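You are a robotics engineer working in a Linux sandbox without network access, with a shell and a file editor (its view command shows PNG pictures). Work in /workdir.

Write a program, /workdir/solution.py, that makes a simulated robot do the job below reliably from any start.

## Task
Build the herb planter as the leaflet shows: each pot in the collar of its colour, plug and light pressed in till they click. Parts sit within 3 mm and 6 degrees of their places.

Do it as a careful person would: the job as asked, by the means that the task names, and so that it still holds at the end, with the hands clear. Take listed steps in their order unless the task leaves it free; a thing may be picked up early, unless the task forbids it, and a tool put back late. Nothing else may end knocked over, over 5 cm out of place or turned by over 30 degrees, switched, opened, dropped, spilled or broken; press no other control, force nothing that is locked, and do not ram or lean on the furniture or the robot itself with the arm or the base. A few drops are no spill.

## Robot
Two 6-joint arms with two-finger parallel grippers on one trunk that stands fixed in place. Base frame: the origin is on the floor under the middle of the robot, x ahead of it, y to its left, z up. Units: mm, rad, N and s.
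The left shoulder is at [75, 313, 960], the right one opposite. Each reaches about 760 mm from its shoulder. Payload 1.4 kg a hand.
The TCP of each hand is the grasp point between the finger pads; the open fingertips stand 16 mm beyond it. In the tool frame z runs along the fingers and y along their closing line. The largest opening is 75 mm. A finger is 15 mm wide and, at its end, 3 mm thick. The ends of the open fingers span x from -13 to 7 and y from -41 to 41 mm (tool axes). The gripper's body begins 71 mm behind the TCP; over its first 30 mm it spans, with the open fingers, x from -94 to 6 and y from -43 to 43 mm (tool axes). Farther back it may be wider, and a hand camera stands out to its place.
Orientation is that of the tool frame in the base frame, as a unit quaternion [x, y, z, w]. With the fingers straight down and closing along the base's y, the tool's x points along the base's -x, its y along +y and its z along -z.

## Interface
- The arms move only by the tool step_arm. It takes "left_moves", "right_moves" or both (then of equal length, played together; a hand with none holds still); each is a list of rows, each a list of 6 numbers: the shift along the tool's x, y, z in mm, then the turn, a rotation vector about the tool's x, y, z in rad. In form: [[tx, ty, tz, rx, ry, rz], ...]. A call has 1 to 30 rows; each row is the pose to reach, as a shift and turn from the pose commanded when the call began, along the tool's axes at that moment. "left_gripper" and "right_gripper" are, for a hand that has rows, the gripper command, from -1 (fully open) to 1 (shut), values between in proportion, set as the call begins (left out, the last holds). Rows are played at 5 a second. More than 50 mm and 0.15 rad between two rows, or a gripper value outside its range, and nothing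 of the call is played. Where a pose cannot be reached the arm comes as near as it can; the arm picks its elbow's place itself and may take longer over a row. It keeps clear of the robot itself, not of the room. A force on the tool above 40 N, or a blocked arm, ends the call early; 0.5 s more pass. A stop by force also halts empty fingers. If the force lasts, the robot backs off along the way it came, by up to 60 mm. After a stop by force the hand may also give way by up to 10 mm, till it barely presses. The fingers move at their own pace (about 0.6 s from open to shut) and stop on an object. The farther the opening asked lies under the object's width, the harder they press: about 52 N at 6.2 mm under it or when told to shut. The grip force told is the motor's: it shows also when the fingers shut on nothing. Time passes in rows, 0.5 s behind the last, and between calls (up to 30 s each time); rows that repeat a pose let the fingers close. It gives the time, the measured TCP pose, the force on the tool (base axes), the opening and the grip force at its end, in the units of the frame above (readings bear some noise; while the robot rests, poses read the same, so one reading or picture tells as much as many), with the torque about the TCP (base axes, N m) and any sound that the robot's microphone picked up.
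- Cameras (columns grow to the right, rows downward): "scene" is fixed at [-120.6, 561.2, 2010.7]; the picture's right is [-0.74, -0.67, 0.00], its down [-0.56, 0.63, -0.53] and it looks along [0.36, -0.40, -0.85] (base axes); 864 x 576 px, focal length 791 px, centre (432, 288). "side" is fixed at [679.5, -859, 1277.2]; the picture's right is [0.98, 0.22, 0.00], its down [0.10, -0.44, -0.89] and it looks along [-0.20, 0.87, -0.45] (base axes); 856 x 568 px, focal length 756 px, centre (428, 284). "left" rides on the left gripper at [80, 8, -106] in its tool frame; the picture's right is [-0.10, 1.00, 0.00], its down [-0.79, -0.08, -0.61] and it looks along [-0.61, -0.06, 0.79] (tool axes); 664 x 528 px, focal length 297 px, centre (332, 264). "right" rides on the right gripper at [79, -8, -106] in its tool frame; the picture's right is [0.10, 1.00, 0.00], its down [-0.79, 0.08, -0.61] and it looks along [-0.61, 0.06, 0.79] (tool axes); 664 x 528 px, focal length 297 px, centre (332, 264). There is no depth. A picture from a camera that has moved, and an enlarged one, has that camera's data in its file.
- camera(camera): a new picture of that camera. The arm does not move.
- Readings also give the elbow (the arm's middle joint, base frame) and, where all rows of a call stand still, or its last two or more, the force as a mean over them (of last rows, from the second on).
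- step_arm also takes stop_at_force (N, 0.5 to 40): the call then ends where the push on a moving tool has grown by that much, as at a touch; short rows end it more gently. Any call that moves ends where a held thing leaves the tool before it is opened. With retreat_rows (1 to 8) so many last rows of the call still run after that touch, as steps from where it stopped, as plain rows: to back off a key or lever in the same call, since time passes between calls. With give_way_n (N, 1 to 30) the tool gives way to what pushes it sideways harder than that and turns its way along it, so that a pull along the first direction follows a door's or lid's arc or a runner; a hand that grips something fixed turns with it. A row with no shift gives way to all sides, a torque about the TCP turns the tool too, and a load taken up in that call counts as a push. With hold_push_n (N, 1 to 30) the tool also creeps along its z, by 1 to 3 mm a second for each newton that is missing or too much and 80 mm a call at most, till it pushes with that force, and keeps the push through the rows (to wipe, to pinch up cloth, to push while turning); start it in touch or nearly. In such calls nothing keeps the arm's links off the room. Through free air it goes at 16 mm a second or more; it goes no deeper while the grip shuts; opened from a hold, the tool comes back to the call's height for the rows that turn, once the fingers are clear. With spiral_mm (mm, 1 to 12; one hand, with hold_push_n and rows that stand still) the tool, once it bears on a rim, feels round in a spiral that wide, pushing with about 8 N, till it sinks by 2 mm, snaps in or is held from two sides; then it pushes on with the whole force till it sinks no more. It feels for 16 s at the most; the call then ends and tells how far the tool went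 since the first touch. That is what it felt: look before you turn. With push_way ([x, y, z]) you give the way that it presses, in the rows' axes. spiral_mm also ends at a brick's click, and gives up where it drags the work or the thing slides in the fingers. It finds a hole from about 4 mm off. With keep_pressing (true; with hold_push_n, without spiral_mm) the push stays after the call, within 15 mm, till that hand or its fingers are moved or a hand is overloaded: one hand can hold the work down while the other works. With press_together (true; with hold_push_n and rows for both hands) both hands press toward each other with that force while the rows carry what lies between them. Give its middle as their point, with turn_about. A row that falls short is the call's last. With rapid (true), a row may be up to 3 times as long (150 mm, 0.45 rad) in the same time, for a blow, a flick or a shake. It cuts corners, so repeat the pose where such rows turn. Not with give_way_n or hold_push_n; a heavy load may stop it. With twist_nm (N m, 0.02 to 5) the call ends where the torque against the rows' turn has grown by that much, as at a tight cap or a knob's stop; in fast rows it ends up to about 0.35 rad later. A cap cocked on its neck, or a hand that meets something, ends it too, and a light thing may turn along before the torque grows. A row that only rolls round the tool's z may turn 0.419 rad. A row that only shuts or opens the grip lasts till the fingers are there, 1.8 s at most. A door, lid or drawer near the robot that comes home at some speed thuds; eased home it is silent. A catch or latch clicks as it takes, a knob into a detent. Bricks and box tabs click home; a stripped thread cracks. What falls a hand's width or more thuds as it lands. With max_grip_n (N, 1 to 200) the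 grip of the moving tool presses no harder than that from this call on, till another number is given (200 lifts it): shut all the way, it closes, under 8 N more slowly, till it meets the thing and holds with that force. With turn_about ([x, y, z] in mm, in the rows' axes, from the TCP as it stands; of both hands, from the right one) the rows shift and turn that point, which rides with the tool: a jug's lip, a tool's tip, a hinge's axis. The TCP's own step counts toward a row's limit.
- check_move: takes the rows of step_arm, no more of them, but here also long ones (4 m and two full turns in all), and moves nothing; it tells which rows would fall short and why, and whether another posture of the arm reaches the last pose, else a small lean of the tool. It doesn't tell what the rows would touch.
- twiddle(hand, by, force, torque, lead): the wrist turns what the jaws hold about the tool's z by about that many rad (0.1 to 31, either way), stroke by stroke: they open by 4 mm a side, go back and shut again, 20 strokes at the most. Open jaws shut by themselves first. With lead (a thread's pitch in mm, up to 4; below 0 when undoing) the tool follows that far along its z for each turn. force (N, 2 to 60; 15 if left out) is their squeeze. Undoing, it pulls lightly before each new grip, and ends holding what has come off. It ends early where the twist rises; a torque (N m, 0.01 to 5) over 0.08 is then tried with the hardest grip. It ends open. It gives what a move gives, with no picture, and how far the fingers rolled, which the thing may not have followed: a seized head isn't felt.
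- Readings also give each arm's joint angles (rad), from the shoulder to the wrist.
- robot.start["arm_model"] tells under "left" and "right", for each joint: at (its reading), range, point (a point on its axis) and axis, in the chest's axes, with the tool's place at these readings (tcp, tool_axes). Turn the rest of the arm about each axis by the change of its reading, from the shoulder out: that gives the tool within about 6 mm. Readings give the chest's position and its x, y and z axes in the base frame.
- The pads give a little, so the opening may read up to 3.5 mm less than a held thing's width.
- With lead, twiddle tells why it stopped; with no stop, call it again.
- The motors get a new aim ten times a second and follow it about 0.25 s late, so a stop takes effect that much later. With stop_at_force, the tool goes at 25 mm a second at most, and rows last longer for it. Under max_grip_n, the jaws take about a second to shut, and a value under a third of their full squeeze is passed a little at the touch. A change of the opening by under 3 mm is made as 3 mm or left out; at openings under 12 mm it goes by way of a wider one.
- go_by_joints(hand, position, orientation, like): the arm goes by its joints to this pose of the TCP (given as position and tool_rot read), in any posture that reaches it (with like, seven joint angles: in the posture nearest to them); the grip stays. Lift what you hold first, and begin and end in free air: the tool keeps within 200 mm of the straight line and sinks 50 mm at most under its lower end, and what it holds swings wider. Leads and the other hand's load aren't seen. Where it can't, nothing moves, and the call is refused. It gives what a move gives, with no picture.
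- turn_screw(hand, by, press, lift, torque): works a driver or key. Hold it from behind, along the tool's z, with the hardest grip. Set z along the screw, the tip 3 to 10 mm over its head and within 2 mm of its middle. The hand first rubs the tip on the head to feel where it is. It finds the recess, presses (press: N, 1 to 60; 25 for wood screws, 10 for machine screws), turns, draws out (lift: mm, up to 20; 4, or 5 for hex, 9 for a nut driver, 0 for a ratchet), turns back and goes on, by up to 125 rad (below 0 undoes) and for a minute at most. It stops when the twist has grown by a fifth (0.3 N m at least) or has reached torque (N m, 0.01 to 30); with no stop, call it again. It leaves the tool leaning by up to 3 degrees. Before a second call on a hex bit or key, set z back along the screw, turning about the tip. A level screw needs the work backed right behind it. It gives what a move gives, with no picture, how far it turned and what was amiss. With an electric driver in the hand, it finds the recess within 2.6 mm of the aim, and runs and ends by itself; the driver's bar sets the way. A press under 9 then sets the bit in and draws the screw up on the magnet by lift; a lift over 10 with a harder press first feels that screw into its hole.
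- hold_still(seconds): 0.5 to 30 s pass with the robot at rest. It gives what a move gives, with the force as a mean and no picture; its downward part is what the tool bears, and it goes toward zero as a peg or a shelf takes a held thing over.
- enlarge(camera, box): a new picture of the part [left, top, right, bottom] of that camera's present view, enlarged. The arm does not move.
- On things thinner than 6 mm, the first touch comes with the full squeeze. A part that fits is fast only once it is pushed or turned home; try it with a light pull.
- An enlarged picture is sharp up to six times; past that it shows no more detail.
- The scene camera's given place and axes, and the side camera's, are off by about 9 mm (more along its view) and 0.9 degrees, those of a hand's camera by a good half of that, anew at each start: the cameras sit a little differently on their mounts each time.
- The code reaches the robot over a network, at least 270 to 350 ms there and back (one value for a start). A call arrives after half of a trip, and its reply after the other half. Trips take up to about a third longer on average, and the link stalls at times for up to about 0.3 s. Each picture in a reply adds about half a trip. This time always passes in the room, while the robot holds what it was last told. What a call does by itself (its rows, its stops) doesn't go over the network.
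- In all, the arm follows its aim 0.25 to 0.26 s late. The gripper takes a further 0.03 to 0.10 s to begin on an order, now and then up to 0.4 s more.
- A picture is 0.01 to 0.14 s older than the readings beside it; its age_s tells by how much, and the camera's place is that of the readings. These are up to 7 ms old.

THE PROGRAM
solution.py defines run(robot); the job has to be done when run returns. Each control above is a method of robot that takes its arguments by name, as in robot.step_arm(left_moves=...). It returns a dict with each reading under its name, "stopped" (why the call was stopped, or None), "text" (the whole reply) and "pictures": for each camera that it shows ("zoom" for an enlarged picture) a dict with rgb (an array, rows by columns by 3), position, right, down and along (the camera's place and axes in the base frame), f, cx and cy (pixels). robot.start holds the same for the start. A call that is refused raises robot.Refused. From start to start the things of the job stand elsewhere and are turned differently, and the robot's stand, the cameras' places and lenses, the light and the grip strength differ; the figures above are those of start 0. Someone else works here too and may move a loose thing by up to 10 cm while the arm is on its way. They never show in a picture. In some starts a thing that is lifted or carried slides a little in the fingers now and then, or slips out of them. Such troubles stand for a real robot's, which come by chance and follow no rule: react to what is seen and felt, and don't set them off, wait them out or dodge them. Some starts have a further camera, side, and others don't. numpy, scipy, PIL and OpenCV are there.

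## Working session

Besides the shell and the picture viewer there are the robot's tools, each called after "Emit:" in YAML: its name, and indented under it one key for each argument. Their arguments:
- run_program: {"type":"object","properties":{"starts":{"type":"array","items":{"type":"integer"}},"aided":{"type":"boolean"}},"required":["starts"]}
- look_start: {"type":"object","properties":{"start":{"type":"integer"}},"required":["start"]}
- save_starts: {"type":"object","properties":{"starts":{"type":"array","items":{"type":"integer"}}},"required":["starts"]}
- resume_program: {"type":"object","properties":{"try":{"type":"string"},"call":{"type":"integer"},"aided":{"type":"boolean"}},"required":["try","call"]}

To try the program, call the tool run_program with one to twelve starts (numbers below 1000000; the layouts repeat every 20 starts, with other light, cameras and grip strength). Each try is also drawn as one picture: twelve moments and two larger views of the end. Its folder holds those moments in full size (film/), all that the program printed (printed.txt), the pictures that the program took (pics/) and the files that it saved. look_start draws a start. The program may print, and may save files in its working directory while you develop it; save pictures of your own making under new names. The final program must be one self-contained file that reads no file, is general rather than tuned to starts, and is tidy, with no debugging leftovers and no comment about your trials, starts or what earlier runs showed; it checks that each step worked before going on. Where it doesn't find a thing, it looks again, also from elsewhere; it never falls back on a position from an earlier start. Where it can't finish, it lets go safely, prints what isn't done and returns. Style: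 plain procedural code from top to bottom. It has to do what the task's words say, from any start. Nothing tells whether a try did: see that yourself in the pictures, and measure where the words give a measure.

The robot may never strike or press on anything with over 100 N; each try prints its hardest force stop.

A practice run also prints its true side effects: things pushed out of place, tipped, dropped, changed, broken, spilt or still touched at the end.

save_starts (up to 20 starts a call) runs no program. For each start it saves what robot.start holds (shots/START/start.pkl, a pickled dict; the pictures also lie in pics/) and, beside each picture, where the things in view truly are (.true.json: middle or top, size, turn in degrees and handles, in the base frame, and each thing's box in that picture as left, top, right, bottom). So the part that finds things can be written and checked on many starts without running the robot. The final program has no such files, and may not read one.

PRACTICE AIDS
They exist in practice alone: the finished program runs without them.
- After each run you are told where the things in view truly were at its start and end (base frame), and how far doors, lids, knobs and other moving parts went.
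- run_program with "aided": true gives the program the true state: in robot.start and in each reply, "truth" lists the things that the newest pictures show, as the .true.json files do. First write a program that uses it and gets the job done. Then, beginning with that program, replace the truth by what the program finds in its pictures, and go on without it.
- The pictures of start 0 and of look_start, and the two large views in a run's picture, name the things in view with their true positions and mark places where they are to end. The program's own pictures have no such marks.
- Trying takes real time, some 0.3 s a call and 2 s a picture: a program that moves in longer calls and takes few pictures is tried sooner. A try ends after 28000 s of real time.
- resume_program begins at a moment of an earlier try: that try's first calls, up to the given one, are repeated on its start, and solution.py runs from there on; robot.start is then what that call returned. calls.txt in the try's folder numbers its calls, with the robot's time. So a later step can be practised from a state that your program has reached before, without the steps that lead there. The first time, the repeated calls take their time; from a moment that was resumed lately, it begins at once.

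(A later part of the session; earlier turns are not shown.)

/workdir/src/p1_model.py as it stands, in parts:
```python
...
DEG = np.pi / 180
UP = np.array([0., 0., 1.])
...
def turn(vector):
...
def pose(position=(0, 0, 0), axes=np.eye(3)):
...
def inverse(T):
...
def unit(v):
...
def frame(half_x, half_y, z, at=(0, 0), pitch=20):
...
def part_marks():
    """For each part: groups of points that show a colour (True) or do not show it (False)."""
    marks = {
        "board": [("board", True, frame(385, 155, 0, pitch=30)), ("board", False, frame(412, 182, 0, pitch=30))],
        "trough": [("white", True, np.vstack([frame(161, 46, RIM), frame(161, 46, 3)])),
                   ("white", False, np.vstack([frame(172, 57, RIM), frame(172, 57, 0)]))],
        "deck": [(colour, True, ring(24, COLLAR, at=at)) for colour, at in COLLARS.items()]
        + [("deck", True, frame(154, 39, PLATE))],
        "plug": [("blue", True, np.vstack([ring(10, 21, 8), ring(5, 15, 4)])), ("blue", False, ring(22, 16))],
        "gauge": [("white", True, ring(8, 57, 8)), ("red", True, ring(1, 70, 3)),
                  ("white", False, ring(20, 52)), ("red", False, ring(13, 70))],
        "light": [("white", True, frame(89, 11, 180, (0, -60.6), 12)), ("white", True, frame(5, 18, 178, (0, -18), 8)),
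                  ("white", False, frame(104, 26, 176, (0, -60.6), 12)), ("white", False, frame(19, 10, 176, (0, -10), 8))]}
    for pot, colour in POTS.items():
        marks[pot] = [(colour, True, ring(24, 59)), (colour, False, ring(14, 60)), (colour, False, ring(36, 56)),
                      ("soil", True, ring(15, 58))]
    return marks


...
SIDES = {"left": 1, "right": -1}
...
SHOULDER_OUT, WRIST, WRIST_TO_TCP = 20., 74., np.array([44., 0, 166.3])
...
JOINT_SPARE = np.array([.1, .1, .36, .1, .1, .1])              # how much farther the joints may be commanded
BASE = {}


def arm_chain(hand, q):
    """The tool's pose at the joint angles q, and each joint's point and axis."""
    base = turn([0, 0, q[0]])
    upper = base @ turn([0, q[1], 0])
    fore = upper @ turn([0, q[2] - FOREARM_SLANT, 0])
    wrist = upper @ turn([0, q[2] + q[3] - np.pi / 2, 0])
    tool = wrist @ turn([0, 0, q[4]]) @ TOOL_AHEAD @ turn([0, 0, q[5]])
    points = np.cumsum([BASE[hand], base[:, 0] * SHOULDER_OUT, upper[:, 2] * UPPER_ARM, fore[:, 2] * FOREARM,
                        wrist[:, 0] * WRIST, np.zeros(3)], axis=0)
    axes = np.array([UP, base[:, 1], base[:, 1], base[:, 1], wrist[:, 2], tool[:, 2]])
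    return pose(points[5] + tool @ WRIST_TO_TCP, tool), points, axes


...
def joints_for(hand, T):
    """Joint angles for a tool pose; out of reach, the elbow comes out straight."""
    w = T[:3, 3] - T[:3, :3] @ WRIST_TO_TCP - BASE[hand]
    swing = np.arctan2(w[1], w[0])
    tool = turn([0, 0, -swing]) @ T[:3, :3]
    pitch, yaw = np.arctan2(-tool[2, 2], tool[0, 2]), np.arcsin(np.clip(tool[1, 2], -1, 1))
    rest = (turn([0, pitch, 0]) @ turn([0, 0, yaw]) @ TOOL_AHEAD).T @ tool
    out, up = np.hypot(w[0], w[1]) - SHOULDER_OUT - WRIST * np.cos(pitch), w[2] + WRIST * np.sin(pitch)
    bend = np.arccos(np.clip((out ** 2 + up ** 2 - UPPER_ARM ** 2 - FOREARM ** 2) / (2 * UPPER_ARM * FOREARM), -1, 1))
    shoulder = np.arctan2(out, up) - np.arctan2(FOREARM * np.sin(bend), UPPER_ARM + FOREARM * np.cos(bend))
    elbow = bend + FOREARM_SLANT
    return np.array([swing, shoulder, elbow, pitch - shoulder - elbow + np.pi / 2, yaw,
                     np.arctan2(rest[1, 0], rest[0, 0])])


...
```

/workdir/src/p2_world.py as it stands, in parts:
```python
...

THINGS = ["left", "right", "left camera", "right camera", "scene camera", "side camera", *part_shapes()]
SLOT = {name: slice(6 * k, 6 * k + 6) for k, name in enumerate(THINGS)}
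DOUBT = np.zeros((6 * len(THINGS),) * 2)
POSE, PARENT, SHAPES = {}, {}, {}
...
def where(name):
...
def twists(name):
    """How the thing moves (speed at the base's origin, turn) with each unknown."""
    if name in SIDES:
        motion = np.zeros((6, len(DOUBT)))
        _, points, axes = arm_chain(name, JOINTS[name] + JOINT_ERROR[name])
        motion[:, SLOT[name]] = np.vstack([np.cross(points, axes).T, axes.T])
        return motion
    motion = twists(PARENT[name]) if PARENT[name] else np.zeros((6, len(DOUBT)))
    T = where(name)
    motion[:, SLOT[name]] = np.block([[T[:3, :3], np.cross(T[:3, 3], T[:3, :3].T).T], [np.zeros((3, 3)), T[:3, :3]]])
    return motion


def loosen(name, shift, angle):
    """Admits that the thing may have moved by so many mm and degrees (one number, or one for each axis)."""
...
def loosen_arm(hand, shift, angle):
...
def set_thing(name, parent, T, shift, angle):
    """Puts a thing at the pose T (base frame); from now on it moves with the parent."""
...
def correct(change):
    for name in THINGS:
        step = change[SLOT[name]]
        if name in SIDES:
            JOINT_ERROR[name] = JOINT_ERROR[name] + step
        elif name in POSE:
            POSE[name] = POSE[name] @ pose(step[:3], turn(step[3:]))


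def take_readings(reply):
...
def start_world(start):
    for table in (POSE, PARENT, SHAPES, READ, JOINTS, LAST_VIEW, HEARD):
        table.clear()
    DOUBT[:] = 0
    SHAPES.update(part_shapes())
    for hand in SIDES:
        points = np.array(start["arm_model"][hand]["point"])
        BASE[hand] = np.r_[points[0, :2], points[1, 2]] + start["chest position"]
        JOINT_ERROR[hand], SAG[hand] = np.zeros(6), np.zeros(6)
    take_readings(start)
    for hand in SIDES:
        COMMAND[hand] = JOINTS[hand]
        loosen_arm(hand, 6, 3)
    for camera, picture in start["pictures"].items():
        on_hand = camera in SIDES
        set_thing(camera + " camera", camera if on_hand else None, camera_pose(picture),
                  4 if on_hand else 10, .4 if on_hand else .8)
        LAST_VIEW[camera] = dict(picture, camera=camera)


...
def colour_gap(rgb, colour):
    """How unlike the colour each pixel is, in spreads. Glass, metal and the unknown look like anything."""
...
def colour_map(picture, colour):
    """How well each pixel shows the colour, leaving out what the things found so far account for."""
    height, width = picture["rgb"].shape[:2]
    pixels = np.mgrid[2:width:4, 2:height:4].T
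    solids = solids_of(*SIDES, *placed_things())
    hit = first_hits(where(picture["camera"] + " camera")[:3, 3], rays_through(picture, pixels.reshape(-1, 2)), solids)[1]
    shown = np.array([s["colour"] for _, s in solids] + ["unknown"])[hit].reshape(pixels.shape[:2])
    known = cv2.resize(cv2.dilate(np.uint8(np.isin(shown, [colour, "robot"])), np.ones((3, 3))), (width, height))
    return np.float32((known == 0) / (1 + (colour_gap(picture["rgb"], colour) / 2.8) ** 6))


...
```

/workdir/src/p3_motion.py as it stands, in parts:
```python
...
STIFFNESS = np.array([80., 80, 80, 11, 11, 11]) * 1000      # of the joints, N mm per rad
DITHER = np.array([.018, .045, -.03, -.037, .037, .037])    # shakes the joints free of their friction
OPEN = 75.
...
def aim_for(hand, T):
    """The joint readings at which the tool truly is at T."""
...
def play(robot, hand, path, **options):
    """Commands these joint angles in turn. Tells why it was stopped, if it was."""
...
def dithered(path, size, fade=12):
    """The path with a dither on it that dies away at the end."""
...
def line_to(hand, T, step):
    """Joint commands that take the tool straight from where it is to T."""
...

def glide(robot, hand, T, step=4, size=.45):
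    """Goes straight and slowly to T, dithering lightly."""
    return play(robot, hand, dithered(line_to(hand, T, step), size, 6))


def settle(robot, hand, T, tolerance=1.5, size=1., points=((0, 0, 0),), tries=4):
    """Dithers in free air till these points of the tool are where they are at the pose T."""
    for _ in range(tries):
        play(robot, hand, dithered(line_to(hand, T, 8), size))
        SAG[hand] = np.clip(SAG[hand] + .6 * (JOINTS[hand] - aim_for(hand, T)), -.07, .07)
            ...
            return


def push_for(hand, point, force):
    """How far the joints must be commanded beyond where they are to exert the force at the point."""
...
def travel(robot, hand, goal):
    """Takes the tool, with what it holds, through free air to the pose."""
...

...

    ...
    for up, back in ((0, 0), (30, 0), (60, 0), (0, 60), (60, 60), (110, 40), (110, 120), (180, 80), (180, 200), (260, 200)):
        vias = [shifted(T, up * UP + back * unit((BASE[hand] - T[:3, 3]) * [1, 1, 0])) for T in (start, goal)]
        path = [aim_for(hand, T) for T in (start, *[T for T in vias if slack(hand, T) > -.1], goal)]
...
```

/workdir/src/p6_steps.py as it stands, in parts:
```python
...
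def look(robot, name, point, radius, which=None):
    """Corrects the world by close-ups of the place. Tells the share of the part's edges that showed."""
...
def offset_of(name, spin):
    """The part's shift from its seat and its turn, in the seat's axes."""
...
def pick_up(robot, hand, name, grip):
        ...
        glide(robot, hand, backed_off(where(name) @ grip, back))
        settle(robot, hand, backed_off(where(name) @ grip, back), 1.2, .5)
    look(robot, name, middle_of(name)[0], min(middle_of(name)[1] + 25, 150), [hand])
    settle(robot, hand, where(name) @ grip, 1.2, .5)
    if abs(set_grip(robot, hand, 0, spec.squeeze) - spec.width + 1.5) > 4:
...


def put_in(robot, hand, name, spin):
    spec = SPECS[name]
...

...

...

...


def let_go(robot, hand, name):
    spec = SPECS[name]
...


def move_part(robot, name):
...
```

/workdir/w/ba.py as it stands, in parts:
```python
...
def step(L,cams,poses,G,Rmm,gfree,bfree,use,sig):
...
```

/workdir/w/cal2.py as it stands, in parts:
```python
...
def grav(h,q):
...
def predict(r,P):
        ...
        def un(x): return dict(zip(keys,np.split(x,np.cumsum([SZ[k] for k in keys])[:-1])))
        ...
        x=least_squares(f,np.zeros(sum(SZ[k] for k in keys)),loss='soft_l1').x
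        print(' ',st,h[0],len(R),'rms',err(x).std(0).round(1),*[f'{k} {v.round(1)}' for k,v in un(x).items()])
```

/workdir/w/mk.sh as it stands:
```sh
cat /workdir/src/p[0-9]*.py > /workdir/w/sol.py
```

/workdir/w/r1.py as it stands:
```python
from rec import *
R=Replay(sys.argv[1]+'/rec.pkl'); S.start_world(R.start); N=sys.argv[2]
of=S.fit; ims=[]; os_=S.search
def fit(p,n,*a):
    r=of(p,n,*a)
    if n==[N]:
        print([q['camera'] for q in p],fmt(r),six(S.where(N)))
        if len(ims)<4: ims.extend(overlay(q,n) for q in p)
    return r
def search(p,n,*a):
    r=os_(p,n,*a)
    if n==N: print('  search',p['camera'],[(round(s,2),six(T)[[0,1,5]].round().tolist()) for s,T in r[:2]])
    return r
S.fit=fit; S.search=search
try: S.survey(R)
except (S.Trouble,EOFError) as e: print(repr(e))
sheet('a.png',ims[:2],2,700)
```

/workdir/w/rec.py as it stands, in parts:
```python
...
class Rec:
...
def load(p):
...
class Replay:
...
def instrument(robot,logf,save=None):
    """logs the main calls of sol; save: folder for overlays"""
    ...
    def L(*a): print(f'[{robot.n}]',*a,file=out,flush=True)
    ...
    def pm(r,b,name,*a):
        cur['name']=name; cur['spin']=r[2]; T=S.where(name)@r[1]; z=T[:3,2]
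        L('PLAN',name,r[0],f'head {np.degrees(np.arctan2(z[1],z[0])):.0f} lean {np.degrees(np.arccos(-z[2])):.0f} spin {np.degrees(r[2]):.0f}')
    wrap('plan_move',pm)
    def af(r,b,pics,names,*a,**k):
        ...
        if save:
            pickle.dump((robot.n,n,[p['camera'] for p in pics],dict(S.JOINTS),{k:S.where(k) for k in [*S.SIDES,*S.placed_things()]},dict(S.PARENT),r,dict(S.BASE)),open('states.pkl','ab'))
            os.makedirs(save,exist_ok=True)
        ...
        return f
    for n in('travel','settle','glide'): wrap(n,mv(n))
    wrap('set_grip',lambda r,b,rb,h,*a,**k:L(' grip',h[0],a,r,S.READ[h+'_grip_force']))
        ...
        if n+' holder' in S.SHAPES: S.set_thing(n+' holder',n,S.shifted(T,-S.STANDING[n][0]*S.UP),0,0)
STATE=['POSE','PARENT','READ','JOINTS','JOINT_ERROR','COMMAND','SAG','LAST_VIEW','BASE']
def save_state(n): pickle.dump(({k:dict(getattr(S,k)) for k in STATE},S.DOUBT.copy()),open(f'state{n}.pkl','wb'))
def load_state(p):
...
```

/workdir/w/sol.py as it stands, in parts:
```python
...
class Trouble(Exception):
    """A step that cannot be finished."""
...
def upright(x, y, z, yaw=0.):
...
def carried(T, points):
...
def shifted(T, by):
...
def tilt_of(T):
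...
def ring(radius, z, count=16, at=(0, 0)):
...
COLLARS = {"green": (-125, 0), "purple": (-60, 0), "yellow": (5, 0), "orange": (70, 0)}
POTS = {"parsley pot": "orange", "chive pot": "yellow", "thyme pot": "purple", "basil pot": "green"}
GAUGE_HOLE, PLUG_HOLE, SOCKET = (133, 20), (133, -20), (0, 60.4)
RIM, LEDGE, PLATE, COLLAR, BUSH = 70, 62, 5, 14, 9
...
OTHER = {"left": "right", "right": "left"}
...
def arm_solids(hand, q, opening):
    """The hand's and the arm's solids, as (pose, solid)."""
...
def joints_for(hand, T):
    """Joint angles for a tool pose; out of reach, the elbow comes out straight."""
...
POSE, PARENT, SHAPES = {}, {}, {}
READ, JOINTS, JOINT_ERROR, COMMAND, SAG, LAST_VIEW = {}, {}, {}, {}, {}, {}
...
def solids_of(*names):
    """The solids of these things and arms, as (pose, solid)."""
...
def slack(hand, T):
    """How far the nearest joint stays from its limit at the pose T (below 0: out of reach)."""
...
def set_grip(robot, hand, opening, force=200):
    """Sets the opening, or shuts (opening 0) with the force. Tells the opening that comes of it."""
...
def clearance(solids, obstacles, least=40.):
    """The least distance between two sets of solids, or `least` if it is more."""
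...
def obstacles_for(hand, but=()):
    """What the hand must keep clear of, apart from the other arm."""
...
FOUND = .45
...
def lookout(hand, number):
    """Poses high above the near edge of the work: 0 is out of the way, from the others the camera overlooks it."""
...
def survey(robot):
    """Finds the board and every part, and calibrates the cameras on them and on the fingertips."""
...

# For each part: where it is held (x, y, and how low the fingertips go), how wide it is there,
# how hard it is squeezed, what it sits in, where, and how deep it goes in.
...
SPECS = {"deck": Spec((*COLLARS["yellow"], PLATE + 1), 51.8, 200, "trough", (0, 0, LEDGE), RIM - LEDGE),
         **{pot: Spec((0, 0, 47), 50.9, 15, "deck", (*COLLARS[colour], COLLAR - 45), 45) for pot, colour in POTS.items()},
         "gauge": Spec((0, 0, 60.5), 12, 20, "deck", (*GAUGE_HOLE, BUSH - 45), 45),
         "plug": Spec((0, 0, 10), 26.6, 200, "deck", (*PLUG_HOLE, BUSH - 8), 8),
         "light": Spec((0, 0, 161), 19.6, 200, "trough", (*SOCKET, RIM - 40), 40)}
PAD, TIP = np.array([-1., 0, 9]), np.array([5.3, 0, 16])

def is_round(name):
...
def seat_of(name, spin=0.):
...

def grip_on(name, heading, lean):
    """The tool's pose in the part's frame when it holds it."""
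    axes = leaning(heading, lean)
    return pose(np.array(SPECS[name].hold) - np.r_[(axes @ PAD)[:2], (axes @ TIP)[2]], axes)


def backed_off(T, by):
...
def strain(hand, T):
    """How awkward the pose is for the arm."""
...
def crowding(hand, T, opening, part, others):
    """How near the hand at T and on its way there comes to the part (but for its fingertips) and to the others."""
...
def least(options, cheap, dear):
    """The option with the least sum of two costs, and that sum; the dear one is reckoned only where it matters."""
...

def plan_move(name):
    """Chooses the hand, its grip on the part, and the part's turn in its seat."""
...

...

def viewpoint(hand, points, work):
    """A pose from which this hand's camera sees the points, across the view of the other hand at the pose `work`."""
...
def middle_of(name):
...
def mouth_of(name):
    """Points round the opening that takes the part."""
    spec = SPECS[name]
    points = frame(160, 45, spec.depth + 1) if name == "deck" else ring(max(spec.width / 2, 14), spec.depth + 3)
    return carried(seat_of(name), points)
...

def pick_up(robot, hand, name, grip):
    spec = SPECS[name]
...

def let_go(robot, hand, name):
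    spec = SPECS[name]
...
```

```bash
cd /workdir/w; python - <<'E'
s=open('cal2.py').read()
s=s.replace("        print(' ',st,h[0]","""        st0=load(f'../runs/016_start{st}/rec.pkl')[0][2] if h=='left' else st0
        S.start_world(st0); r0=dict(R[0],q=S.JOINTS[h],g=grav(h,S.JOINTS[h]),nom=np.eye(4)); e0=predict(r0,dict(un(x),cam=np.zeros(6)))[:3,3]-S.where(h)[:3,3]
        print(' ',e0.round(1),st,h[0]""")
open('cal2.py','w').write(s)
E
python cal2.py "q cam shift flex" "q cam shift tilt flex" "q cam shift len" "q cam shift scale"| cut -c1-230
```

```text
['q', 'cam', 'shift', 'flex']
  [-5.7  9.8 -2.4] 1 l 22 rms [0.8 1.1 1.3 0.3 0.2 0.2] q [ 0.4 -0.7  0.9 -3.9 -0.4  2.4] cam [ 1.1  0.6  0.7 -0.3  0.5  0.5] shift [-16.1  -1.5  -0.7] flex [ 0.   0.  -0.1  0.4 -0.8 -0. ]
  [-2.2 -0.7 -0.5] 1 r 19 rms [0.8 1.1 0.6 0.2 0.2 0.3] q [-0.1 -1.1  0.9 -1.3  0.2 -0.2] cam [ 1.7  1.  -1.   0.2  0.4  0.1] shift [-4.   0.2 -0.7] flex [ 0.   0.  -0.   0.4  0.2 -0. ]
  [-3.   2.6 -0.2] 16 l 23 rms [1.  1.  1.3 0.3 0.2 0.2] q [ 0.4 -0.5  0.1 -1.9 -0.2 -2.5] cam [-1.   1.1 -2.7  0.1 -0.2 -0.2] shift [-7.  -0.2  1.5] flex [-0.   0.1  0.1  0.5 -0.6 -0. ]
  [-3.1 -3.8 -0.7] 16 r 21 rms [0.9 1.1 0.7 0.2 0.2 0.1] q [ 0.6 -1.7  1.7 -2.6 -1.8  0.2] cam [ 0.9 -0.1 -3.3 -0.3 -0.1 -0.2] shift [-7.4  0.9 -1.6] flex [ 0.   0.1 -0.1  0.4  0.6 -0. ]
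  [-0.4  0.5 -0.5] 18 l 20 rms [1.  1.1 1.1 0.3 0.2 0.2] q [ 0.6 -0.8  0.8  0.6 -0.5  1.7] cam [-9.2 -3.3  3.9 -0.8 -0.6  0.2] shift [ 3.4 -2.9 -1.3] flex [ 0.   0.1 -0.1  0.5 -0.6 -0. ]
  [-1.9 -1.1 -2.9] 18 r 20 rms [1.2 1.3 1.1 0.2 0.2 0.2] q [-0.9 -1.6  0.9 -2.   2.4  0.8] cam [  2.9   0.9 -12.8   0.3  -0.3  -0.4] shift [-9.2 -1.4 -4.2] flex [ 0.   0.1 -0.1  0.6  0.6  0. ]
['q', 'cam', 'shift', 'tilt', 'flex']
  [-4.8  9.9 -4.8] 1 l 22 rms [0.7 1.  0.9 0.2 0.1 0.2] q [ 0.3  0.6  0.8 -3.8 -0.7  2.1] cam [ 1.   0.8  0.7 -0.1  0.6  0.5] shift [-15.7  -0.6  -1.5] tilt [-0.1 -1.4] flex [ 0.   0.  -0.1  0.2  0.2 -0. ]
  [-2.4 -0.7 -1.8] 1 r 19 rms [0.7 0.9 0.6 0.1 0.1 0.1] q [-0.  -0.1  1.2 -1.4  0.3 -0. ] cam [ 1.6  1.8 -1.   0.5  0.4  0.1] shift [-3.7 -0.5 -1.7] tilt [-0.  -1.2] flex [-0.   0.  -0.   0.1  0.8 -0. ]
  [-2.1  1.8 -1.7] 16 l 23 rms [0.7 0.9 0.8 0.2 0.1 0.1] q [ 0.3  0.6  0.1 -1.8 -0.6 -2.8] cam [-0.9  1.5 -2.9  0.4 -0.2 -0.3] shift [-6.2  0.5  0.3] tilt [ 0.1 -1.3] flex [0.  0.  0.1 0.3 0.6 0. ]
  [-2.9 -3.9 -1.5] 16 r 21 rms [0.8 1.  0.7 0.1 0.2 0.2] q [ 0.7 -1.1  1.8 -2.7 -1.8  0.4] cam [ 0.8  0.4 -3.2 -0.1 -0.1 -0.1] shift [-7.1  0.1 -2.2] tilt [ 0.  -0.8] flex [-0.   0.1 -0.1  0.2  1.1 -0. ]
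  [-0.9 -0.3 -0.6] 18 l 20 rms [0.7 1.  0.8 0.2 0.1 0.2] q [ 0.5  0.3  0.4  0.6 -0.9  1.4] cam [-9.  -2.7  3.9 -0.6 -0.6  0.2] shift [ 3.3 -2.  -2.2] tilt [ 0.2 -1.1] flex [0.  0.  0.  0.3 0.2 0. ]
  [-1.8 -0.7 -2.7] 18 r 20 rms [0.8 1.1 0.9 0.1 0.1 0.2] q [-0.8 -0.5  1.2 -2.2  2.7  1.1] cam [  2.8   0.7 -12.5   0.5  -0.2  -0.4] shift [-8.8 -2.7 -3.7] tilt [-0.3 -1.1] flex [ 0.   0.1 -0.1  0.2  1.2 -0. ]
['q', 'cam', 'shift', 'len']
  [-5.2 10.2 -1.6] 1 l 22 rms [0.7 1.1 1.3 0.2 0.2 0.2] q [ 0.4  0.3  0.1 -3.9 -0.4  2.4] cam [ 0.9  0.1  1.1 -0.4  0.5  0.5] shift [-16.1  -1.7   0.9] len [-1.1 -0.9 -2.1]
  [-1.9 -0.5 -0.6] 1 r 19 rms [0.8 1.1 0.6 0.2 0.2 0.2] q [-0.1 -0.4  0.2 -1.   0.2 -0.2] cam [ 1.8  1.3 -1.3  0.2  0.4  0.1] shift [-3.5  0.4 -3.6] len [ 0.3 -1.4 -2.6]
  [-2.6  2.9  1.2] 16 l 23 rms [1.  1.  1.2 0.2 0.2 0.2] q [ 0.4  0.6 -0.2 -1.6 -0.2 -2.5] cam [-0.9  0.3 -2.1  0.1 -0.2 -0.3] shift [-7.  -0.3 -0.6] len [ 0.4 -1.3 -4.2]
  [-2.4 -3.8 -0.8] 16 r 21 rms [1.  1.1 0.8 0.2 0.2 0.1] q [ 0.5 -0.6  0.3 -2.4 -1.8  0.2] cam [ 0.9  0.2 -3.6 -0.3 -0.1 -0.2] shift [-7.2  1.5 -3.9] len [-0.1 -1.9 -2.8]
  [0.4 0.5 0.8] 18 l 20 rms [1.  1.  1.1 0.2 0.2 0.2] q [ 0.5  0.4 -0.1  0.7 -0.5  1.7] cam [-9.4 -4.1  4.5 -0.9 -0.5  0.2] shift [ 3.5 -2.6 -1.5] len [-0.2 -1.2 -3.4]
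  [-1.2 -1.7 -1.6] 18 r 20 rms [1.4 1.2 1.2 0.2 0.3 0.2] q [-1.   0.1 -0.6 -1.8  2.5  0.7] cam [  2.8   0.2 -12.4   0.3  -0.3  -0.4] shift [-9.8 -0.9 -6.8] len [-0.  -1.4 -5. ]
['q', 'cam', 'shift', 'scale']
  [-4.8 10.1 -2.6] 1 l 22 rms [0.7 1.1 1.3 0.2 0.2 0.3] q [ 0.4 -0.   0.1 -3.7 -0.4  2.4] cam [ 0.9  0.8  0.4 -0.3  0.5  0.5] shift [-17.3  -1.3  -0.7] scale [-0.3  0.1 -0.1 -0.3  0.2 -0. ]
  [-2.1 -0.7 -0.6] 1 r 19 rms [0.8 1.1 0.6 0.2 0.2 0.3] q [-0.1 -0.8  0.8 -1.1  0.2 -0.2] cam [ 1.9  1.  -1.1  0.1  0.4  0.1] shift [-3.8 -0.  -0.4] scale [-0.   0.2 -0.1 -0.3 -0.1  0. ]
  [-2.5  2.6 -0.9] 16 l 23 rms [1.1 1.  1.2 0.2 0.2 0.2] q [ 0.4  0.1  0.1 -1.5 -0.2 -2.5] cam [-1.1  1.5 -3.3  0.2 -0.2 -0.2] shift [-7.6 -0.2  0.5] scale [-0.2  0.3 -0.2 -0.4  0.2  0. ]
  [-2.5 -4.2 -0.3] 16 r 21 rms [1.  1.1 0.7 0.2 0.2 0.2] q [ 0.6 -0.9  0.7 -2.4 -1.8  0.2] cam [ 1.1 -0.2 -3.3 -0.3 -0.1 -0.2] shift [-8.9  0.4 -1.1] scale [-0.3  0.4  0.  -0.2 -0.3 -0.1]
  [-0.3  0.7 -1. ] 18 l 20 rms [1.  1.  1.  0.2 0.2 0.3] q [ 0.6  0.  -0.1  0.9 -0.4  1.7] cam [-9.4 -2.6  3.2 -0.6 -0.6  0.2] shift [ 1.8 -2.2 -2.5] scale [-0.4  0.4  0.  -0.3  0.4 -0.1]
  [-2.1 -1.2 -2.2] 18 r 20 rms [1.2 1.3 1.1 0.2 0.2 0.2] q [-0.8 -0.8 -0.  -1.6  2.4  0.9] cam [  3.1   0.6 -12.7   0.3  -0.3  -0.5] shift [-9.4 -2.5 -4.7] scale [-0.1  1.1  0.3 -0.2 -0.2 -0.1]
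```

```bash
cd /workdir; python - <<'E'
def sub(p,*pairs):
    s=open(p).read()
    for a,b in pairs:
        assert s.count(a)==1,(p,a,s.count(a)); s=s.replace(a,b)
    open(p,'w').write(s)
sub('src/p1_model.py',
('''BASE = {}
''','''MOUNT = {}                                                     # each arm's pose on the trunk
'''),
('''    base = turn([0, 0, q[0]])
''','''    base = MOUNT[hand][:3, :3] @ turn([0, 0, q[0]])
'''),
('np.cumsum([BASE[hand], base[:, 0]','np.cumsum([MOUNT[hand][:3, 3], base[:, 0]'),
('np.array([UP, base[:, 1]','np.array([base[:, 2], base[:, 1]'),
('''    w = T[:3, 3] - T[:3, :3] @ WRIST_TO_TCP - BASE[hand]
''','''    T = inverse(MOUNT[hand]) @ T
    w = T[:3, 3] - T[:3, :3] @ WRIST_TO_TCP
'''),
('''("white", False, frame(104, 26, 176, (0, -60.6), 12)), ("white", False, frame(19, 10, 176, (0, -10), 8))]}''',
'''("white", False, np.array([p for p in frame(104, 26, 176, (0, -60.6), 12) if abs(p[0]) > 19 or p[1] < -60])),
                  ("white", False, np.array([p for p in frame(19, 24, 176, (0, -8), 8) if p[1] > -30]))]}'''))
sub('src/p2_world.py',
('''THINGS = ["left", "right", "left camera",''','''THINGS = ["left", "right", "left mount", "right mount", "left camera",'''),
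('''        motion = np.zeros((6, len(DOUBT)))
        _, points''','''        motion = twists(name + " mount")
        _, points'''),
('''            POSE[name] = POSE[name] @ pose(step[:3], turn(step[3:]))
''','''            POSE[name] = POSE[name] @ pose(step[:3], turn(step[3:]))
    for hand in SIDES: MOUNT[hand] = POSE[hand + " mount"]
'''),
('''        BASE[hand] = np.r_[points[0, :2], points[1, 2]] + start["chest position"]
''','''        set_thing(hand + " mount", None, pose(np.r_[points[0, :2], points[1, 2]] + start["chest position"]), 12, (.4, 1, 0))
        loosen(hand, np.array([.7, 1, 1]) * DEG, (3, 2, 2.2))
'''),
('''        loosen_arm(hand, 6, 3)
''','''        drift = twists(hand)[:3] + np.cross(twists(hand)[3:].T, where(hand)[:3, 3]).T
        DOUBT[:] -= DOUBT @ drift.T @ np.linalg.inv(drift @ DOUBT @ drift.T + 5 ** 2 * np.eye(3)) @ drift @ DOUBT
'''),
('''4 if on_hand else 10, .4 if on_hand else .8)''','''(5, 5, 8) if on_hand else (9, 9, 14), .45 if on_hand else .8)'''),
('''    return np.float32((known == 0) / (1 + (colour_gap(picture["rgb"], colour) / 2.8) ** 6))''',
'''    return np.float32(np.where(known, .35, 1) / (1 + (colour_gap(picture["rgb"], colour) / 2.8) ** 6))'''))
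# the mounts live in POSE
s=open('src/p1_model.py').read().replace('MOUNT[hand]','POSE[hand + " mount"]').replace('''MOUNT = {}                                                     # each arm's pose on the trunk
''','')
open('src/p1_model.py','w').write(s)
sub('src/p2_world.py',('''    for hand in SIDES: MOUNT[hand] = POSE[hand + " mount"]
''',''))
sub('src/p3_motion.py',('(BASE[hand] - T[:3, 3])','(where(hand + " mount") - T)[:3, 3]'),
('np.array([.018, .045, -.03, -.037, .037, .037])  ','np.array([.010, .031, -.019, -.020, .016, .014])  '))
sub('src/p3_motion.py',('unit((where(hand + " mount") - T)[:3, 3] * [1, 1, 0])','unit((where(hand + " mount") - T)[:3, 3] * [1, 1, 0])'))
sub('w/rec.py',(",r,dict(S.BASE))",",r)"),(",'LAST_VIEW','BASE']",",'LAST_VIEW']"))
E
sh w/mk.sh; cd w; python r1.py ../runs/012_start3 light
```

```text
  search scene [(np.float32(0.75), [729.0, 1.0, 82.0]), (np.float32(0.75), [736.0, -251.0, 162.0])]
  search scene [(np.float32(0.79), [637.0, -350.0, -90.0]), (np.float32(0.78), [637.0, -350.0, -94.0])]
['scene', 'scene'] light:0.90 [ 638.91 -348.18  749.57    1.07   -1.95  -89.76]
```

```bash
cd /workdir; python - <<'E'
def sub(p,*pairs):
    s=open(p).read()
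    for a,b in pairs:
        assert s.count(a)==1,(p,a,s.count(a)); s=s.replace(a,b)
    open(p,'w').write(s)
sub('src/p3_motion.py',
('def glide(robot, hand, T, step=4, size=.45):','def glide(robot, hand, T, step=4, size=1.):'),
('tolerance=1.5, size=1., points','tolerance=1.5, size=1.5, points'))
s=open('src/p6_steps.py').read()
s=s.replace("back), 1.2, .5)","back), 1.2, 1.1)").replace("@ grip, 1.2, .5)","@ grip, 1.2, 1.1)")
a=s.index('def put_in'); b=s.index('def let_go')
s=s[:a]+'''def feel_in(robot, hand, T, foot, radius, force=2.):
    """Lowers the tool to T, where the foot of its load touches, and spirals round there under a light push."""
    push = push_for(hand, foot, -force * UP)
    spiral = [aim_for(hand, shifted(T, radius * k / 21 * turn([0, 0, k * .9])[0])) - SAG[hand] + push * min(1, k / 3)
              for k in range(22)]
    return play(robot, hand, dithered(line_to(hand, T, 1.5) + spiral + [aim_for(hand, T) - SAG[hand] + push], 1.1, 4))


def put_in(robot, hand, name, spin):
    spec = SPECS[name]
    foot = frame(160, 45, 0, pitch=400) if name == "deck" else np.zeros((1, 3))

    def tool_at(height):
        return shifted(seat_of(name, spin), height * UP) @ inverse(POSE[name])

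    def check(slip=.3):
        loosen(name, slip, slip)
        return look(robot, name, seat_of(name)[:3, 3] + (spec.depth + 10) * UP, 170 if name == "deck" else 65)

    travel(robot, hand, tool_at(spec.depth + 25))
    settle(robot, hand, tool_at(spec.depth + 25), 3)
    check(3)
    for attempt in range(5):
        for _ in range(3):
            settle(robot, hand, tool_at(spec.depth + 6), 1., 1.3, carried(POSE[name], foot), 2)
            check()
            if np.abs(carried(inverse(seat_of(name, spin)) @ where(name), foot) - foot)[:, :2].max() < (3 if name in POTS else 1):
                break
        if name in POTS:
            glide(robot, hand, tool_at(spec.depth - 12), 2)
        else:
            feel_in(robot, hand, tool_at(spec.depth - .5), where(name)[:3, 3], 1.5 + .5 * attempt)
        loosen(spec.host if name in ("deck", "light") else "trough", (1, 1, 0), (0, 0, .3))
        check(1)
        if offset_of(name, spin)[2] < spec.depth - 2.5:
            break
    else:
        return False
    glide(robot, hand, tool_at(-3), 2)
    check()
    return True


'''+s[b:]
open('src/p6_steps.py','w').write(s)
sub('w/rec.py',("for n in('travel','settle','glide')","for n in('travel','settle','glide','feel_in')"))
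E
sh w/mk.sh
cat > solution.py <<'E'
import sys; sys.path.insert(0,'/workdir/w')
from rec import *
def run(robot):
    robot=Rec(robot); S.start_world(robot.start); L,cur,off,wrap=instrument(robot,'log.txt','ov')
    S.survey(robot)
    for n in list(S.SPECS)[:6]:
        L('STATE',robot.n); save_state(robot.n); S.move_part(robot,n)
    L('STATE',robot.n); save_state(robot.n)
E
```

```text
(no output)
```

Emit:
run_program:
  starts: [1]

```text
start 1: the program crashed; ended at 670 s after 278 calls; force stops 0; side effects: none; picture: runs/017_start1/film.png
truly, at the start (base frame, mm): pot deck middle [550.0, 175.0, 780.0], turned 0.0 degrees; basil net pot middle [430.0, -400.0, 791.0], turned -90.0 degrees; thyme net pot middle [425.0, 280.0, 791.0], turned -90.0 degrees; chive net pot middle [430.0, -315.0, 791.0], turned -90.0 degrees; parsley net pot middle [510.0, 280.0, 791.0], turned -90.0 degrees; water gauge middle [585.0, 280.0, 806.0], turned -90.0 degrees; filler plug middle [505.0, -320.0, 772.0], turned -90.0 degrees; planter light middle [597.0, -360.0, 851.0], turned -90.0 degrees
truly, at the end (base frame, mm): pot deck middle [581.0, -69.0, 830.0], turned -90.0 degrees; basil net pot middle [581.0, 55.0, 822.0], turned 0.0 degrees; thyme net pot middle [580.0, -10.0, 822.0], turned -91.0 degrees; chive net pot middle [581.0, -74.0, 822.0], turned -45.0 degrees; parsley net pot middle [581.0, -140.0, 822.0], turned -112.0 degrees; water gauge middle [585.0, 280.0, 806.0], turned -90.0 degrees; filler plug middle [505.0, -320.0, 772.0], turned -90.0 degrees; planter light middle [597.0, -360.0, 851.0], turned -90.0 degrees; herb trough middle [590.0, -70.0, 796.0], turned -90.0 degrees; planter board middle [550.0, -70.0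, 778.0], turned -90.0 degrees; planter leaflet middle [825.0, -70.0, 883.0], turned -90.0 degrees
Traceback (most recent call last):
  File "solution.py", line 7, in run
    L('STATE',robot.n); save_state(robot.n); S.move_part(robot,n)
                                             ~~~~~~~~~~~^^^^^^^^^
  File "/workdir/w/sol.py", line 1127, in move_part
    hand, grip, spin = plan_move(name)
                       ~~~~~~~~~^^^^^^
  File "/workdir/w/rec.py", line 50, in g
    r=f(*a,**k)
  File "/workdir/w/sol.py", line 1004, in plan_move
    raise Trouble(f"no grip on the {name} reaches its seat")
sol.Trouble: no grip on the gauge reaches its seat
```

```bash
cd /workdir; cat > w/lg.sh <<'E'
# compact log view: lg.sh run from to
grep -v "TEXT$\|TEXT $" /workdir/runs/$1/log.txt | sed -e 's/  */ /g' -e 's/\[ /[/g' -e 's/ \]/]/g' -e 's/ F \[[^]]*\]//' -e 's/ w [0-9.]*//' | awk -F'[][]' -v a=${2:-0} -v b=${3:-9999} '$2>=a && $2<=b' | cut -c1-${4:-150}
E
sh w/lg.sh 017_start1 10 135
```

```text
[12] fit le board:0.58 troug:0.72 deck:0.62 plug:0.69 gauge:0.56 light:0.67 parsl:0.71 chive:0.00 thyme:0.77 basil:0.00 dL [-2.6 -0.7 -2.7]
[12] fit ri board:0.45 troug:0.64 deck:0.41 plug:0.62 gauge:0.51 light:0.40 parsl:0.45 chive:0.74 thyme:0.00 basil:0.71 dR [0.3 -8.2 -1.3]
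[12] fit si board:0.51 troug:0.66 deck:0.65 plug:0.71 gauge:0.54 light:0.50 parsl:0.48 chive:0.79 thyme:0.65 basil:0.84 
[12] STATE 12
[12] PLAN deck left head 60 lean 45 spin 0
[13] travel l miss [-1.6 -0.7 -1.] 
[14] travel r miss [-1.5 -1.1 -1.] 
[15] travel r miss [1.2 -4.7 4.9] 
[16] grip l (69.8,) 70.0 0.0
[17] travel l miss [-2.2 -0.3 5.] 
[19] fit lesc troug:0.48 deck:0.90 at [556.3 173.3 772.4 -0. -0.5 0.1] dL [11.4 -1.2 1.3]
[20] glide l miss [-0.1 -0.1 1.8] 
[23] settle l miss [0.1 0.4 -0.2] 
[25] fit lesc troug:0.56 deck:0.89 at [556. 173.4 772.5 -0. -0.5 0.2] dL [-0.2 -0.4 -1.]
[26] glide l miss [0.3 -0.5 3.6] 
[27] settle l miss [-0.4 -0.2 -0.1] 
[28] fit le troug:0.00 deck:0.76 at [556. 173.3 772.4 -0. -0.5 0.1] dL [-0.6 0.8 0.5]
[29] settle l miss [0.7 -0. 0.2] 
[30] grip l (0, 200) 49.5 53.9
[31] glide l miss [-4.7 1.5 -7.3] inhand [1.9 -6. 21.2 -69.2 119.9 28.7] 
[33] fit lesc troug:0.49 deck:0.89 inhand [1.2 -7. 21. -69.2 120. 28.6] dL [0.6 -0.3 -1.]
[35] travel l miss [-2.3 5.2 4.9] off [-5.6 -2.5 37.8 -0.7 0.6 1.] 
[39] settle l miss [-1. 0.4 -1.4] off [-0.5 -1. 31.6 -0.3 0.1 -0.1] 
[43] fit leriscsi troug:0.53 deck:0.88 off [-3.3 -2.1 27.6 -0.7 1.1 -0.1] dL [4. 1.6 1.3] dR [-0.2 -0.5 0.8]
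[45] settle l miss [1.1 1.6 -1.3] off [-1.7 1.2 12.7 0.1 0. 0.2] 
[49] fit leriscsi troug:0.51 deck:0.72 off [0.5 0.5 13. 0.1 0.1 -0.] dL [-0.7 -2.2 -0.3] dR [-0.3 0.1 -0.2]
[51] feel_in l miss [-3.3 -0.1 -6.9] off [-0.1 -3.6 0.5 -0.9 0.6 -0.2] 
[55] fit leriscsi troug:0.53 deck:0.71 off [-2. -0.7 1.1 -0.7 0.2 -0.1] dL [-0.6 2.2 -0.2] dR [-0.3 -0.1 -0.3]
[56] glide l miss [1. 0.2 3.5] off [-0.1 1. 0.5 0.1 -0.2 0.1] 
[60] fit leriscsi troug:0.53 deck:0.70 off [-0.1 0.2 -0.5 -0.1 -0.1 0.1] dL [1.4 -0.5 0.9] dR [0.6 0. 0.2]
[61] glide l miss [0.5 0.2 1.4] off [-0.4 0.7 1. 0. 0.1 0.] 
[62] grip l (58.8,) 58.5 0.2
[63] glide l miss [4.8 -3. 9.3] 
[67] fit leriscsi troug:0.57 deck:0.78 off [-0.3 0.8 -0.4 0.1 -0.1 0.1] dL [-0.9 -2.8 2.7] dR [2.8 -0.8 -0.8]
[67] STATE 67
[67] PLAN parsley pot left head -15 lean 60 spin 338
[68] travel l miss [9.1 3.1 8.1] 
[69] travel r miss [1.3 1.9 -4.8] 
[70] travel r miss [-4.6 -2.4 0.6] 
[71] grip l (68.9,) 68.5 0.0
[72] travel l miss [9.7 4.4 17.4] 
[74] fit lesc deck:0.62 parsl:0.74 at [517.3 275.4 758.4 -0.1 -0.1 -90.3] dL [2. -0.7 -4.8]
[75] glide l miss [7.7 0.2 11.4] 
[79] settle l miss [-0.1 -0. -1.2] 
[81] fit lesc deck:0.69 parsl:0.83 at [517.4 275.4 758.3 -0.1 -0. -90.3] dL [-0.3 -0.5 -0.4]
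[82] glide l miss [-0.8 0.4 0.8] 
[83] settle l miss [0.1 0.7 0.3] 
[84] fit le deck:0.00 parsl:0.90 at [517.2 275.4 758.3 -0.1 -0. -90.2] dL [-1.5 -1. 0.]
[85] settle l miss [0.3 0. 1.1] 
[86] grip l (0, 15) 49.8 11.2
[87] glide l miss [-3.4 0. -5.2] inhand [-2.2 -7.7 60.7 -76.3 99.7 44.2] 
[89] fit lesc deck:0.53 parsl:0.90 inhand [-1.9 -7.3 60.8 -76.1 99.6 44.5] dL [0.6 0.1 0.2]
[91] travel l miss [0.4 1.3 12.9] off [-1.4 1. 83. 0.5 -0.2 -0.2] 
[93] settle l miss [-0. 0.8 -2.8] off [-1.1 -0.4 67.1 -0.5 0.2 -0.1] 
[97] fit leriscsi deck:0.74 parsl:0.81 off [-1.4 -0.9 63.7 -1. 0.8 -0.3] dL [3. -0.7 2.] dR [-0.7 -0.7 -0.5]
[99] settle l miss [0.3 -0. 0.5] off [-0.3 0.7 51.5 0.1 0.1 -0.1] 
[103] fit leriscsi deck:0.73 parsl:0.72 off [-0.1 0.8 51.2 0. 0.1 -0.1] dL [0.2 -0.2 0.3] dR [0.7 -0. -0.1]
[104] glide l miss [0.9 1.2 2.1] off [-1.5 0.7 35.1 0.1 -0. 0.] 
[108] fit leriscsi deck:0.75 parsl:0.64 off [-1.2 0.3 35.2 0.2 -0. -0.1] dL [0. -0.5 0.] dR [-0.6 0.1 -0.6]
[109] glide l miss [1.1 -1.1 4.] off [0.6 1.9 1.1 0.5 -0. 0.1] 
[113] fit leriscsi deck:0.48 parsl:0.56 off [0.5 1.6 1.1 0.1 0.4 0.3] dL [0.1 0.2 -0.2] dR [-0. -0. 0.1]
[114] glide l miss [-0.1 0.2 -0.2] off [0.3 1.4 0.9 0.1 0.5 0.2] 
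[115] grip l (57.9,) 57.8 0.1
[116] glide l miss [2.1 -0.8 1.4] 
[120] fit leriscsi deck:0.50 parsl:0.64 off [-0.4 1.1 0.3 0.2 0.1 0.3] dL [-0.8 -0.3 -0.1] dR [0.3 0.3 -0.1]
[120] STATE 120
[120] PLAN chive pot right head -0 lean 30 spin 45
[121] travel l miss [6.8 2.6 2.4] 
[122] travel r miss [4.5 0.4 0.4] 
[123] travel l miss [4.1 0.9 13.7] 
[124] grip r (68.9,) 69.0 0.0
[125] travel r miss [2.8 -1.5 6.2] 
[127] fit risc deck:0.67 chive:0.84 at [432.1 -324.2 758.4 -0.1 0.1 -90.4] dR [-0.6 -0.3 2.3]
[128] glide r miss [1.5 0. 0.] 
[129] settle r miss [0.2 -0.1 0.] 
[131] fit risc deck:0.44 chive:0.80 at [431.8 -324.3 758.5 -0.1 0. -90.4] dR [0.4 0.9 1.6]
[132] glide r miss [0.5 -0. 0.3] 
[134] settle r miss [0.7 0.6 0.5] 
[135] fit ri deck:0.00 chive:0.79 at [431.8 -324.6 758.3 -0.1 -0. -90.4] dR [-0. -1.5 1.]
```

```bash
cd /workdir; python - <<'E'
def sub(p,*pairs):
    s=open(p).read()
    for a,b in pairs:
        assert s.count(a)==1,(p,a,s.count(a)); s=s.replace(a,b)
    open(p,'w').write(s)
s=open('src/p5_plan.py').read()
a=s.index('# For each part: where'); b=s.index('PAD, TIP')
s=s[:a]+'''# Where a part is held (x, y, and how low the fingertips go), how wide it is there, and how hard it is squeezed.
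Hold = collections.namedtuple("Hold", "at width squeeze")
# How a part is held, what it sits in, where, and how deep it goes in.
Spec = collections.namedtuple("Spec", "hold host seat depth")
SPECS = {"deck": Spec(Hold((*COLLARS["yellow"], PLATE + 1), 51.8, 200), "trough", (0, 0, LEDGE), RIM - LEDGE),
         **{pot: Spec(Hold((0, 0, 47), 50.9, 15), "deck", (*COLLARS[colour], COLLAR - 45), 45) for pot, colour in POTS.items()},
         "gauge": Spec(Hold((0, 0, 68), 12, 30), "deck", (*GAUGE_HOLE, BUSH - 45), 45),
         "plug": Spec(Hold((0, 0, 10), 26.6, 200), "deck", (*PLUG_HOLE, BUSH - 8), 8),
         "light": Spec(Hold((0, 0, 161), 19.6, 200), "trough", (*SOCKET, RIM - 40), 40)}
GAUGE_BY_COLLAR = Hold((0, 0, 46), 21, 30)
Grip = collections.namedtuple("Grip", "hand pose hold")
'''+s[b:]
s=s.replace('''def grip_on(name, heading, lean):''','def grip_on(hold, heading, lean):').replace('np.array(SPECS[name].hold) - np.r_','np.array(hold.at) - np.r_')
a=s.index('def plan_move'); b=s.index('def viewpoint')
s=s[:a]+'''def plan_move(name, hold, goal, hands=SIDES):
    """Chooses the grip on the part, and the part's turn at its goal (a pose in the base frame)."""
    start, lift, plans = where(name), (SPECS[name].depth + 15) * UP, []
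    headings = [90 * DEG] if name == "light" else np.arange(0, 360, 7.5) * DEG
    giver = solids_of(PARENT[name]) if PARENT[name] in SIDES else []
    for hand, lean in itertools.product(hands, np.arange(10, 71, 5) * DEG):
        def reach(T, grip):
            return strain(hand, T @ grip) + (np.inf if slack(hand, shifted(T, lift) @ grip) < -.08 else 0)

        def taking(grip):
            return crowding(hand, start @ grip, hold.width + 18, solids_of(name), obstacles_for(hand, [name]) + giver)

        def leaving(T, grip):
            part = [(T, solid) for solid in SHAPES[name]] + solids_of(SPECS[name].host)
            return crowding(hand, T @ grip, hold.width + 7, part, obstacles_for(hand, [name, SPECS[name].host]))

        grips = [grip_on(hold, heading, lean) for heading in headings]
        if is_round(name):
            cost, grip = least(grips, lambda g: reach(start, g), taking)
            more, spin = least(headings if cost < np.inf else [], lambda s: reach(goal @ upright(0, 0, 0, s), grip),
                               lambda s: leaving(goal @ upright(0, 0, 0, s), grip))
        else:
            cost, grip = least(grips, lambda g: reach(start, g) + reach(goal, g), lambda g: taking(g) + leaving(goal, g))
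            more, spin = 0, 0.
        plans.append((cost + more + 5 * lean, Grip(hand, grip, hold), spin))
    cost, grip, spin = min(plans, key=lambda plan: plan[0])
    return (grip, spin) if cost < np.inf else (None, 0.)


'''+s[b:]
open('src/p5_plan.py','w').write(s)
s=open('src/p6_steps.py').read()
s=s.replace('ring(max(spec.width / 2, 14)','ring(max(spec.hold.width / 2, 14)')
a=s.index('def pick_up'); b=s.index('def feel_in')
s=s[:a]+'''def let_go(robot, grip):
    glide(robot, grip.hand, where(grip.hand))
    set_grip(robot, grip.hand, grip.hold.width + 7)
    glide(robot, grip.hand, backed_off(where(grip.hand), 45), 3)


def pick_up(robot, name, grip):
    hand, hold, giver = grip.hand, grip.hold, PARENT[name]
    set_grip(robot, hand, hold.width + 18)
    travel(robot, hand, backed_off(where(name) @ grip.pose, 70))
    for back in (30, 0):
        loosen(name, (1, 1, 0), 0)
        if look(robot, name, middle_of(name)[0], min(middle_of(name)[1] + 45, 150), [hand, "scene"]) < FOUND:
            return False
        glide(robot, hand, backed_off(where(name) @ grip.pose, back))
        settle(robot, hand, backed_off(where(name) @ grip.pose, back), 1.2, 1.1)
    look(robot, name, middle_of(name)[0], min(middle_of(name)[1] + 25, 150), [hand])
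    settle(robot, hand, where(name) @ grip.pose, 1.2, 1.1)
    if abs(set_grip(robot, hand, 0, hold.squeeze) - hold.width + 1.5) > 4:
        return False
    if PARENT.get(name + " holder") == name:
        set_thing(name + " holder", "board", where(name + " holder"), 0, 0)
    set_thing(name, hand, where(name), 1.5, 1.5)
    if giver in SIDES:
        set_grip(robot, giver, READ[giver + "_grip_width"] + 20)
        glide(robot, giver, where(giver) @ pose((0, 0, -50)))
    else:
        glide(robot, hand, shifted(where(hand), (55 if name + " holder" in POSE else 30) * UP), 3)
    look(robot, name, middle_of(name)[0], min(middle_of(name)[1] + 25, 170), [hand, "scene"])
    return True


'''+s[b:]
a=s.index('def let_go(robot, hand, name)')
s=s[:a]+'''def offer(robot, name):
    """Takes the gauge with the hand that reaches it, and holds it out to the other. Tells that other hand."""
    hand = min(SIDES, key=lambda hand: np.linalg.norm((where(hand + " mount") - where(name))[:3, 3]))
    meeting = upright(455, 0, 900)
    grip, _ = plan_move(name, GAUGE_BY_COLLAR, meeting, [hand])
    if not pick_up(robot, name, grip):
        raise Trouble("pick")
    lean = tilt_of(POSE[name] @ np.diag([1, 1, -1, 1]))
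    T = meeting @ grip_on(GAUGE_BY_COLLAR, -SIDES[hand] * 50 * DEG, lean)
    travel(robot, hand, T)
    loosen(name, 2, 3)
    look(robot, name, middle_of(name)[0], 80)
    return OTHER[hand]


def move_part(robot, name, stop=False):
    for arm in SIDES:
        travel(robot, arm, lookout(arm, 1))
    grip, spin = plan_move(name, SPECS[name].hold, seat_of(name))
    if grip is None and name == "gauge":
        grip, spin = plan_move(name, SPECS[name].hold, seat_of(name), [offer(robot, name)])
    hand = grip.hand
    if not pick_up(robot, name, grip):
        raise Trouble("pick")
    travel(robot, OTHER[hand], viewpoint(OTHER[hand], mouth_of(name), seat_of(name, spin) @ grip.pose))
    if not put_in(robot, hand, name, spin):
        raise Trouble("put")
    if stop: return grip
    set_thing(name, SPECS[name].host, where(name), 2, 2)
    let_go(robot, grip)
    return look(robot, name, middle_of(name)[0], min(middle_of(name)[1] + 25, 170))
'''
open('src/p6_steps.py','w').write(s)
sub('w/rec.py',("cur['name']=name; cur['spin']=r[2]; T=S.where(name)@r[1]; z=T[:3,2]","if r[0] is None: return L('PLAN',name,'none')\n        cur['name']=name; cur['spin']=r[1]; T=S.where(name)@r[0].pose; z=T[:3,2]"),("L('PLAN',name,r[0],f","L('PLAN',name,r[0].hand,f"),("np.degrees(r[2])","np.degrees(r[1])"))
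E
sh w/mk.sh; grep STATE runs/017_start1/log.txt; ls runs/017_start1; cd w; cat > r4.py <<'E'
from rec import *
from sol import *
load_state('../runs/017_start1/state278.pkl')
def desc(h,T):
    z=T[:3,2]; return f'{T[:3,3].round()} head {np.degrees(np.arctan2(z[1],z[0])):.0f} lean {np.degrees(np.arccos(-z[2])):.0f} q {S.aim_for(h,T)}'
n='gauge'
for M in (upright(455,0,900),upright(430,-20,900)):
  load_state('../runs/017_start1/state278.pkl')
  g,sp=plan_move(n,GAUGE_BY_COLLAR,M,['left']); print(desc('left',where(n)@g.pose)); set_thing('gauge holder','board',where('gauge holder'),0,0)
  for lean in (30,45,60):
    for hd in (-30,-45,-60):
        T=M@grip_on(GAUGE_BY_COLLAR,hd*DEG,lean*DEG); JOINTS['left']=aim_for('left',T); READ['left_grip_width']=20; set_thing(n,'left',M,1,1)
        g2,sp=plan_move(n,SPECS[n].hold,seat_of(n),['right'])
        print(lean,hd,'slack %.2f'%slack('left',T),g2 and (desc('right',where(n)@g2.pose),[round(clearance(arm_solids('right',joints_for('right',where(n)@g2.pose),w),solids_of('left')),1) for w in(30,12)]))
E
python r4.py
```

```text
[12] STATE 12
[67] STATE 67
[120] STATE 120
[171] STATE 171
[224] STATE 224
[278] STATE 278
calls.txt
film
film.png
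log.txt
ov
pics
printed.txt
rec.pkl
solution.py
state12.pkl
state120.pkl
state171.pkl
state224.pkl
state278.pkl
state67.pkl
states.pkl
[589. 271. 819.] head -7 lean 29 q [-0.04  0.85  1.27  0.57 -0.02  0.05]
30 -30 slack 0.48 None
30 -45 slack 0.47 None
30 -60 slack 0.41 None
45 -30 slack 0.94 None
45 -45 slack 0.93 None
45 -60 slack 0.86 None
60 -30 slack 0.59 None
60 -45 slack 0.60 None
60 -60 slack 0.68 None
[589. 271. 819.] head -7 lean 29 q [-0.04  0.85  1.27  0.57 -0.02  0.05]
30 -30 slack 0.51 None
30 -45 slack 0.51 None
30 -60 slack 0.47 None
45 -30 slack 0.91 None
45 -45 slack 0.91 None
45 -60 slack 0.92 None
60 -30 slack 0.57 None
60 -45 slack 0.56 None
60 -60 slack 0.62 None
```

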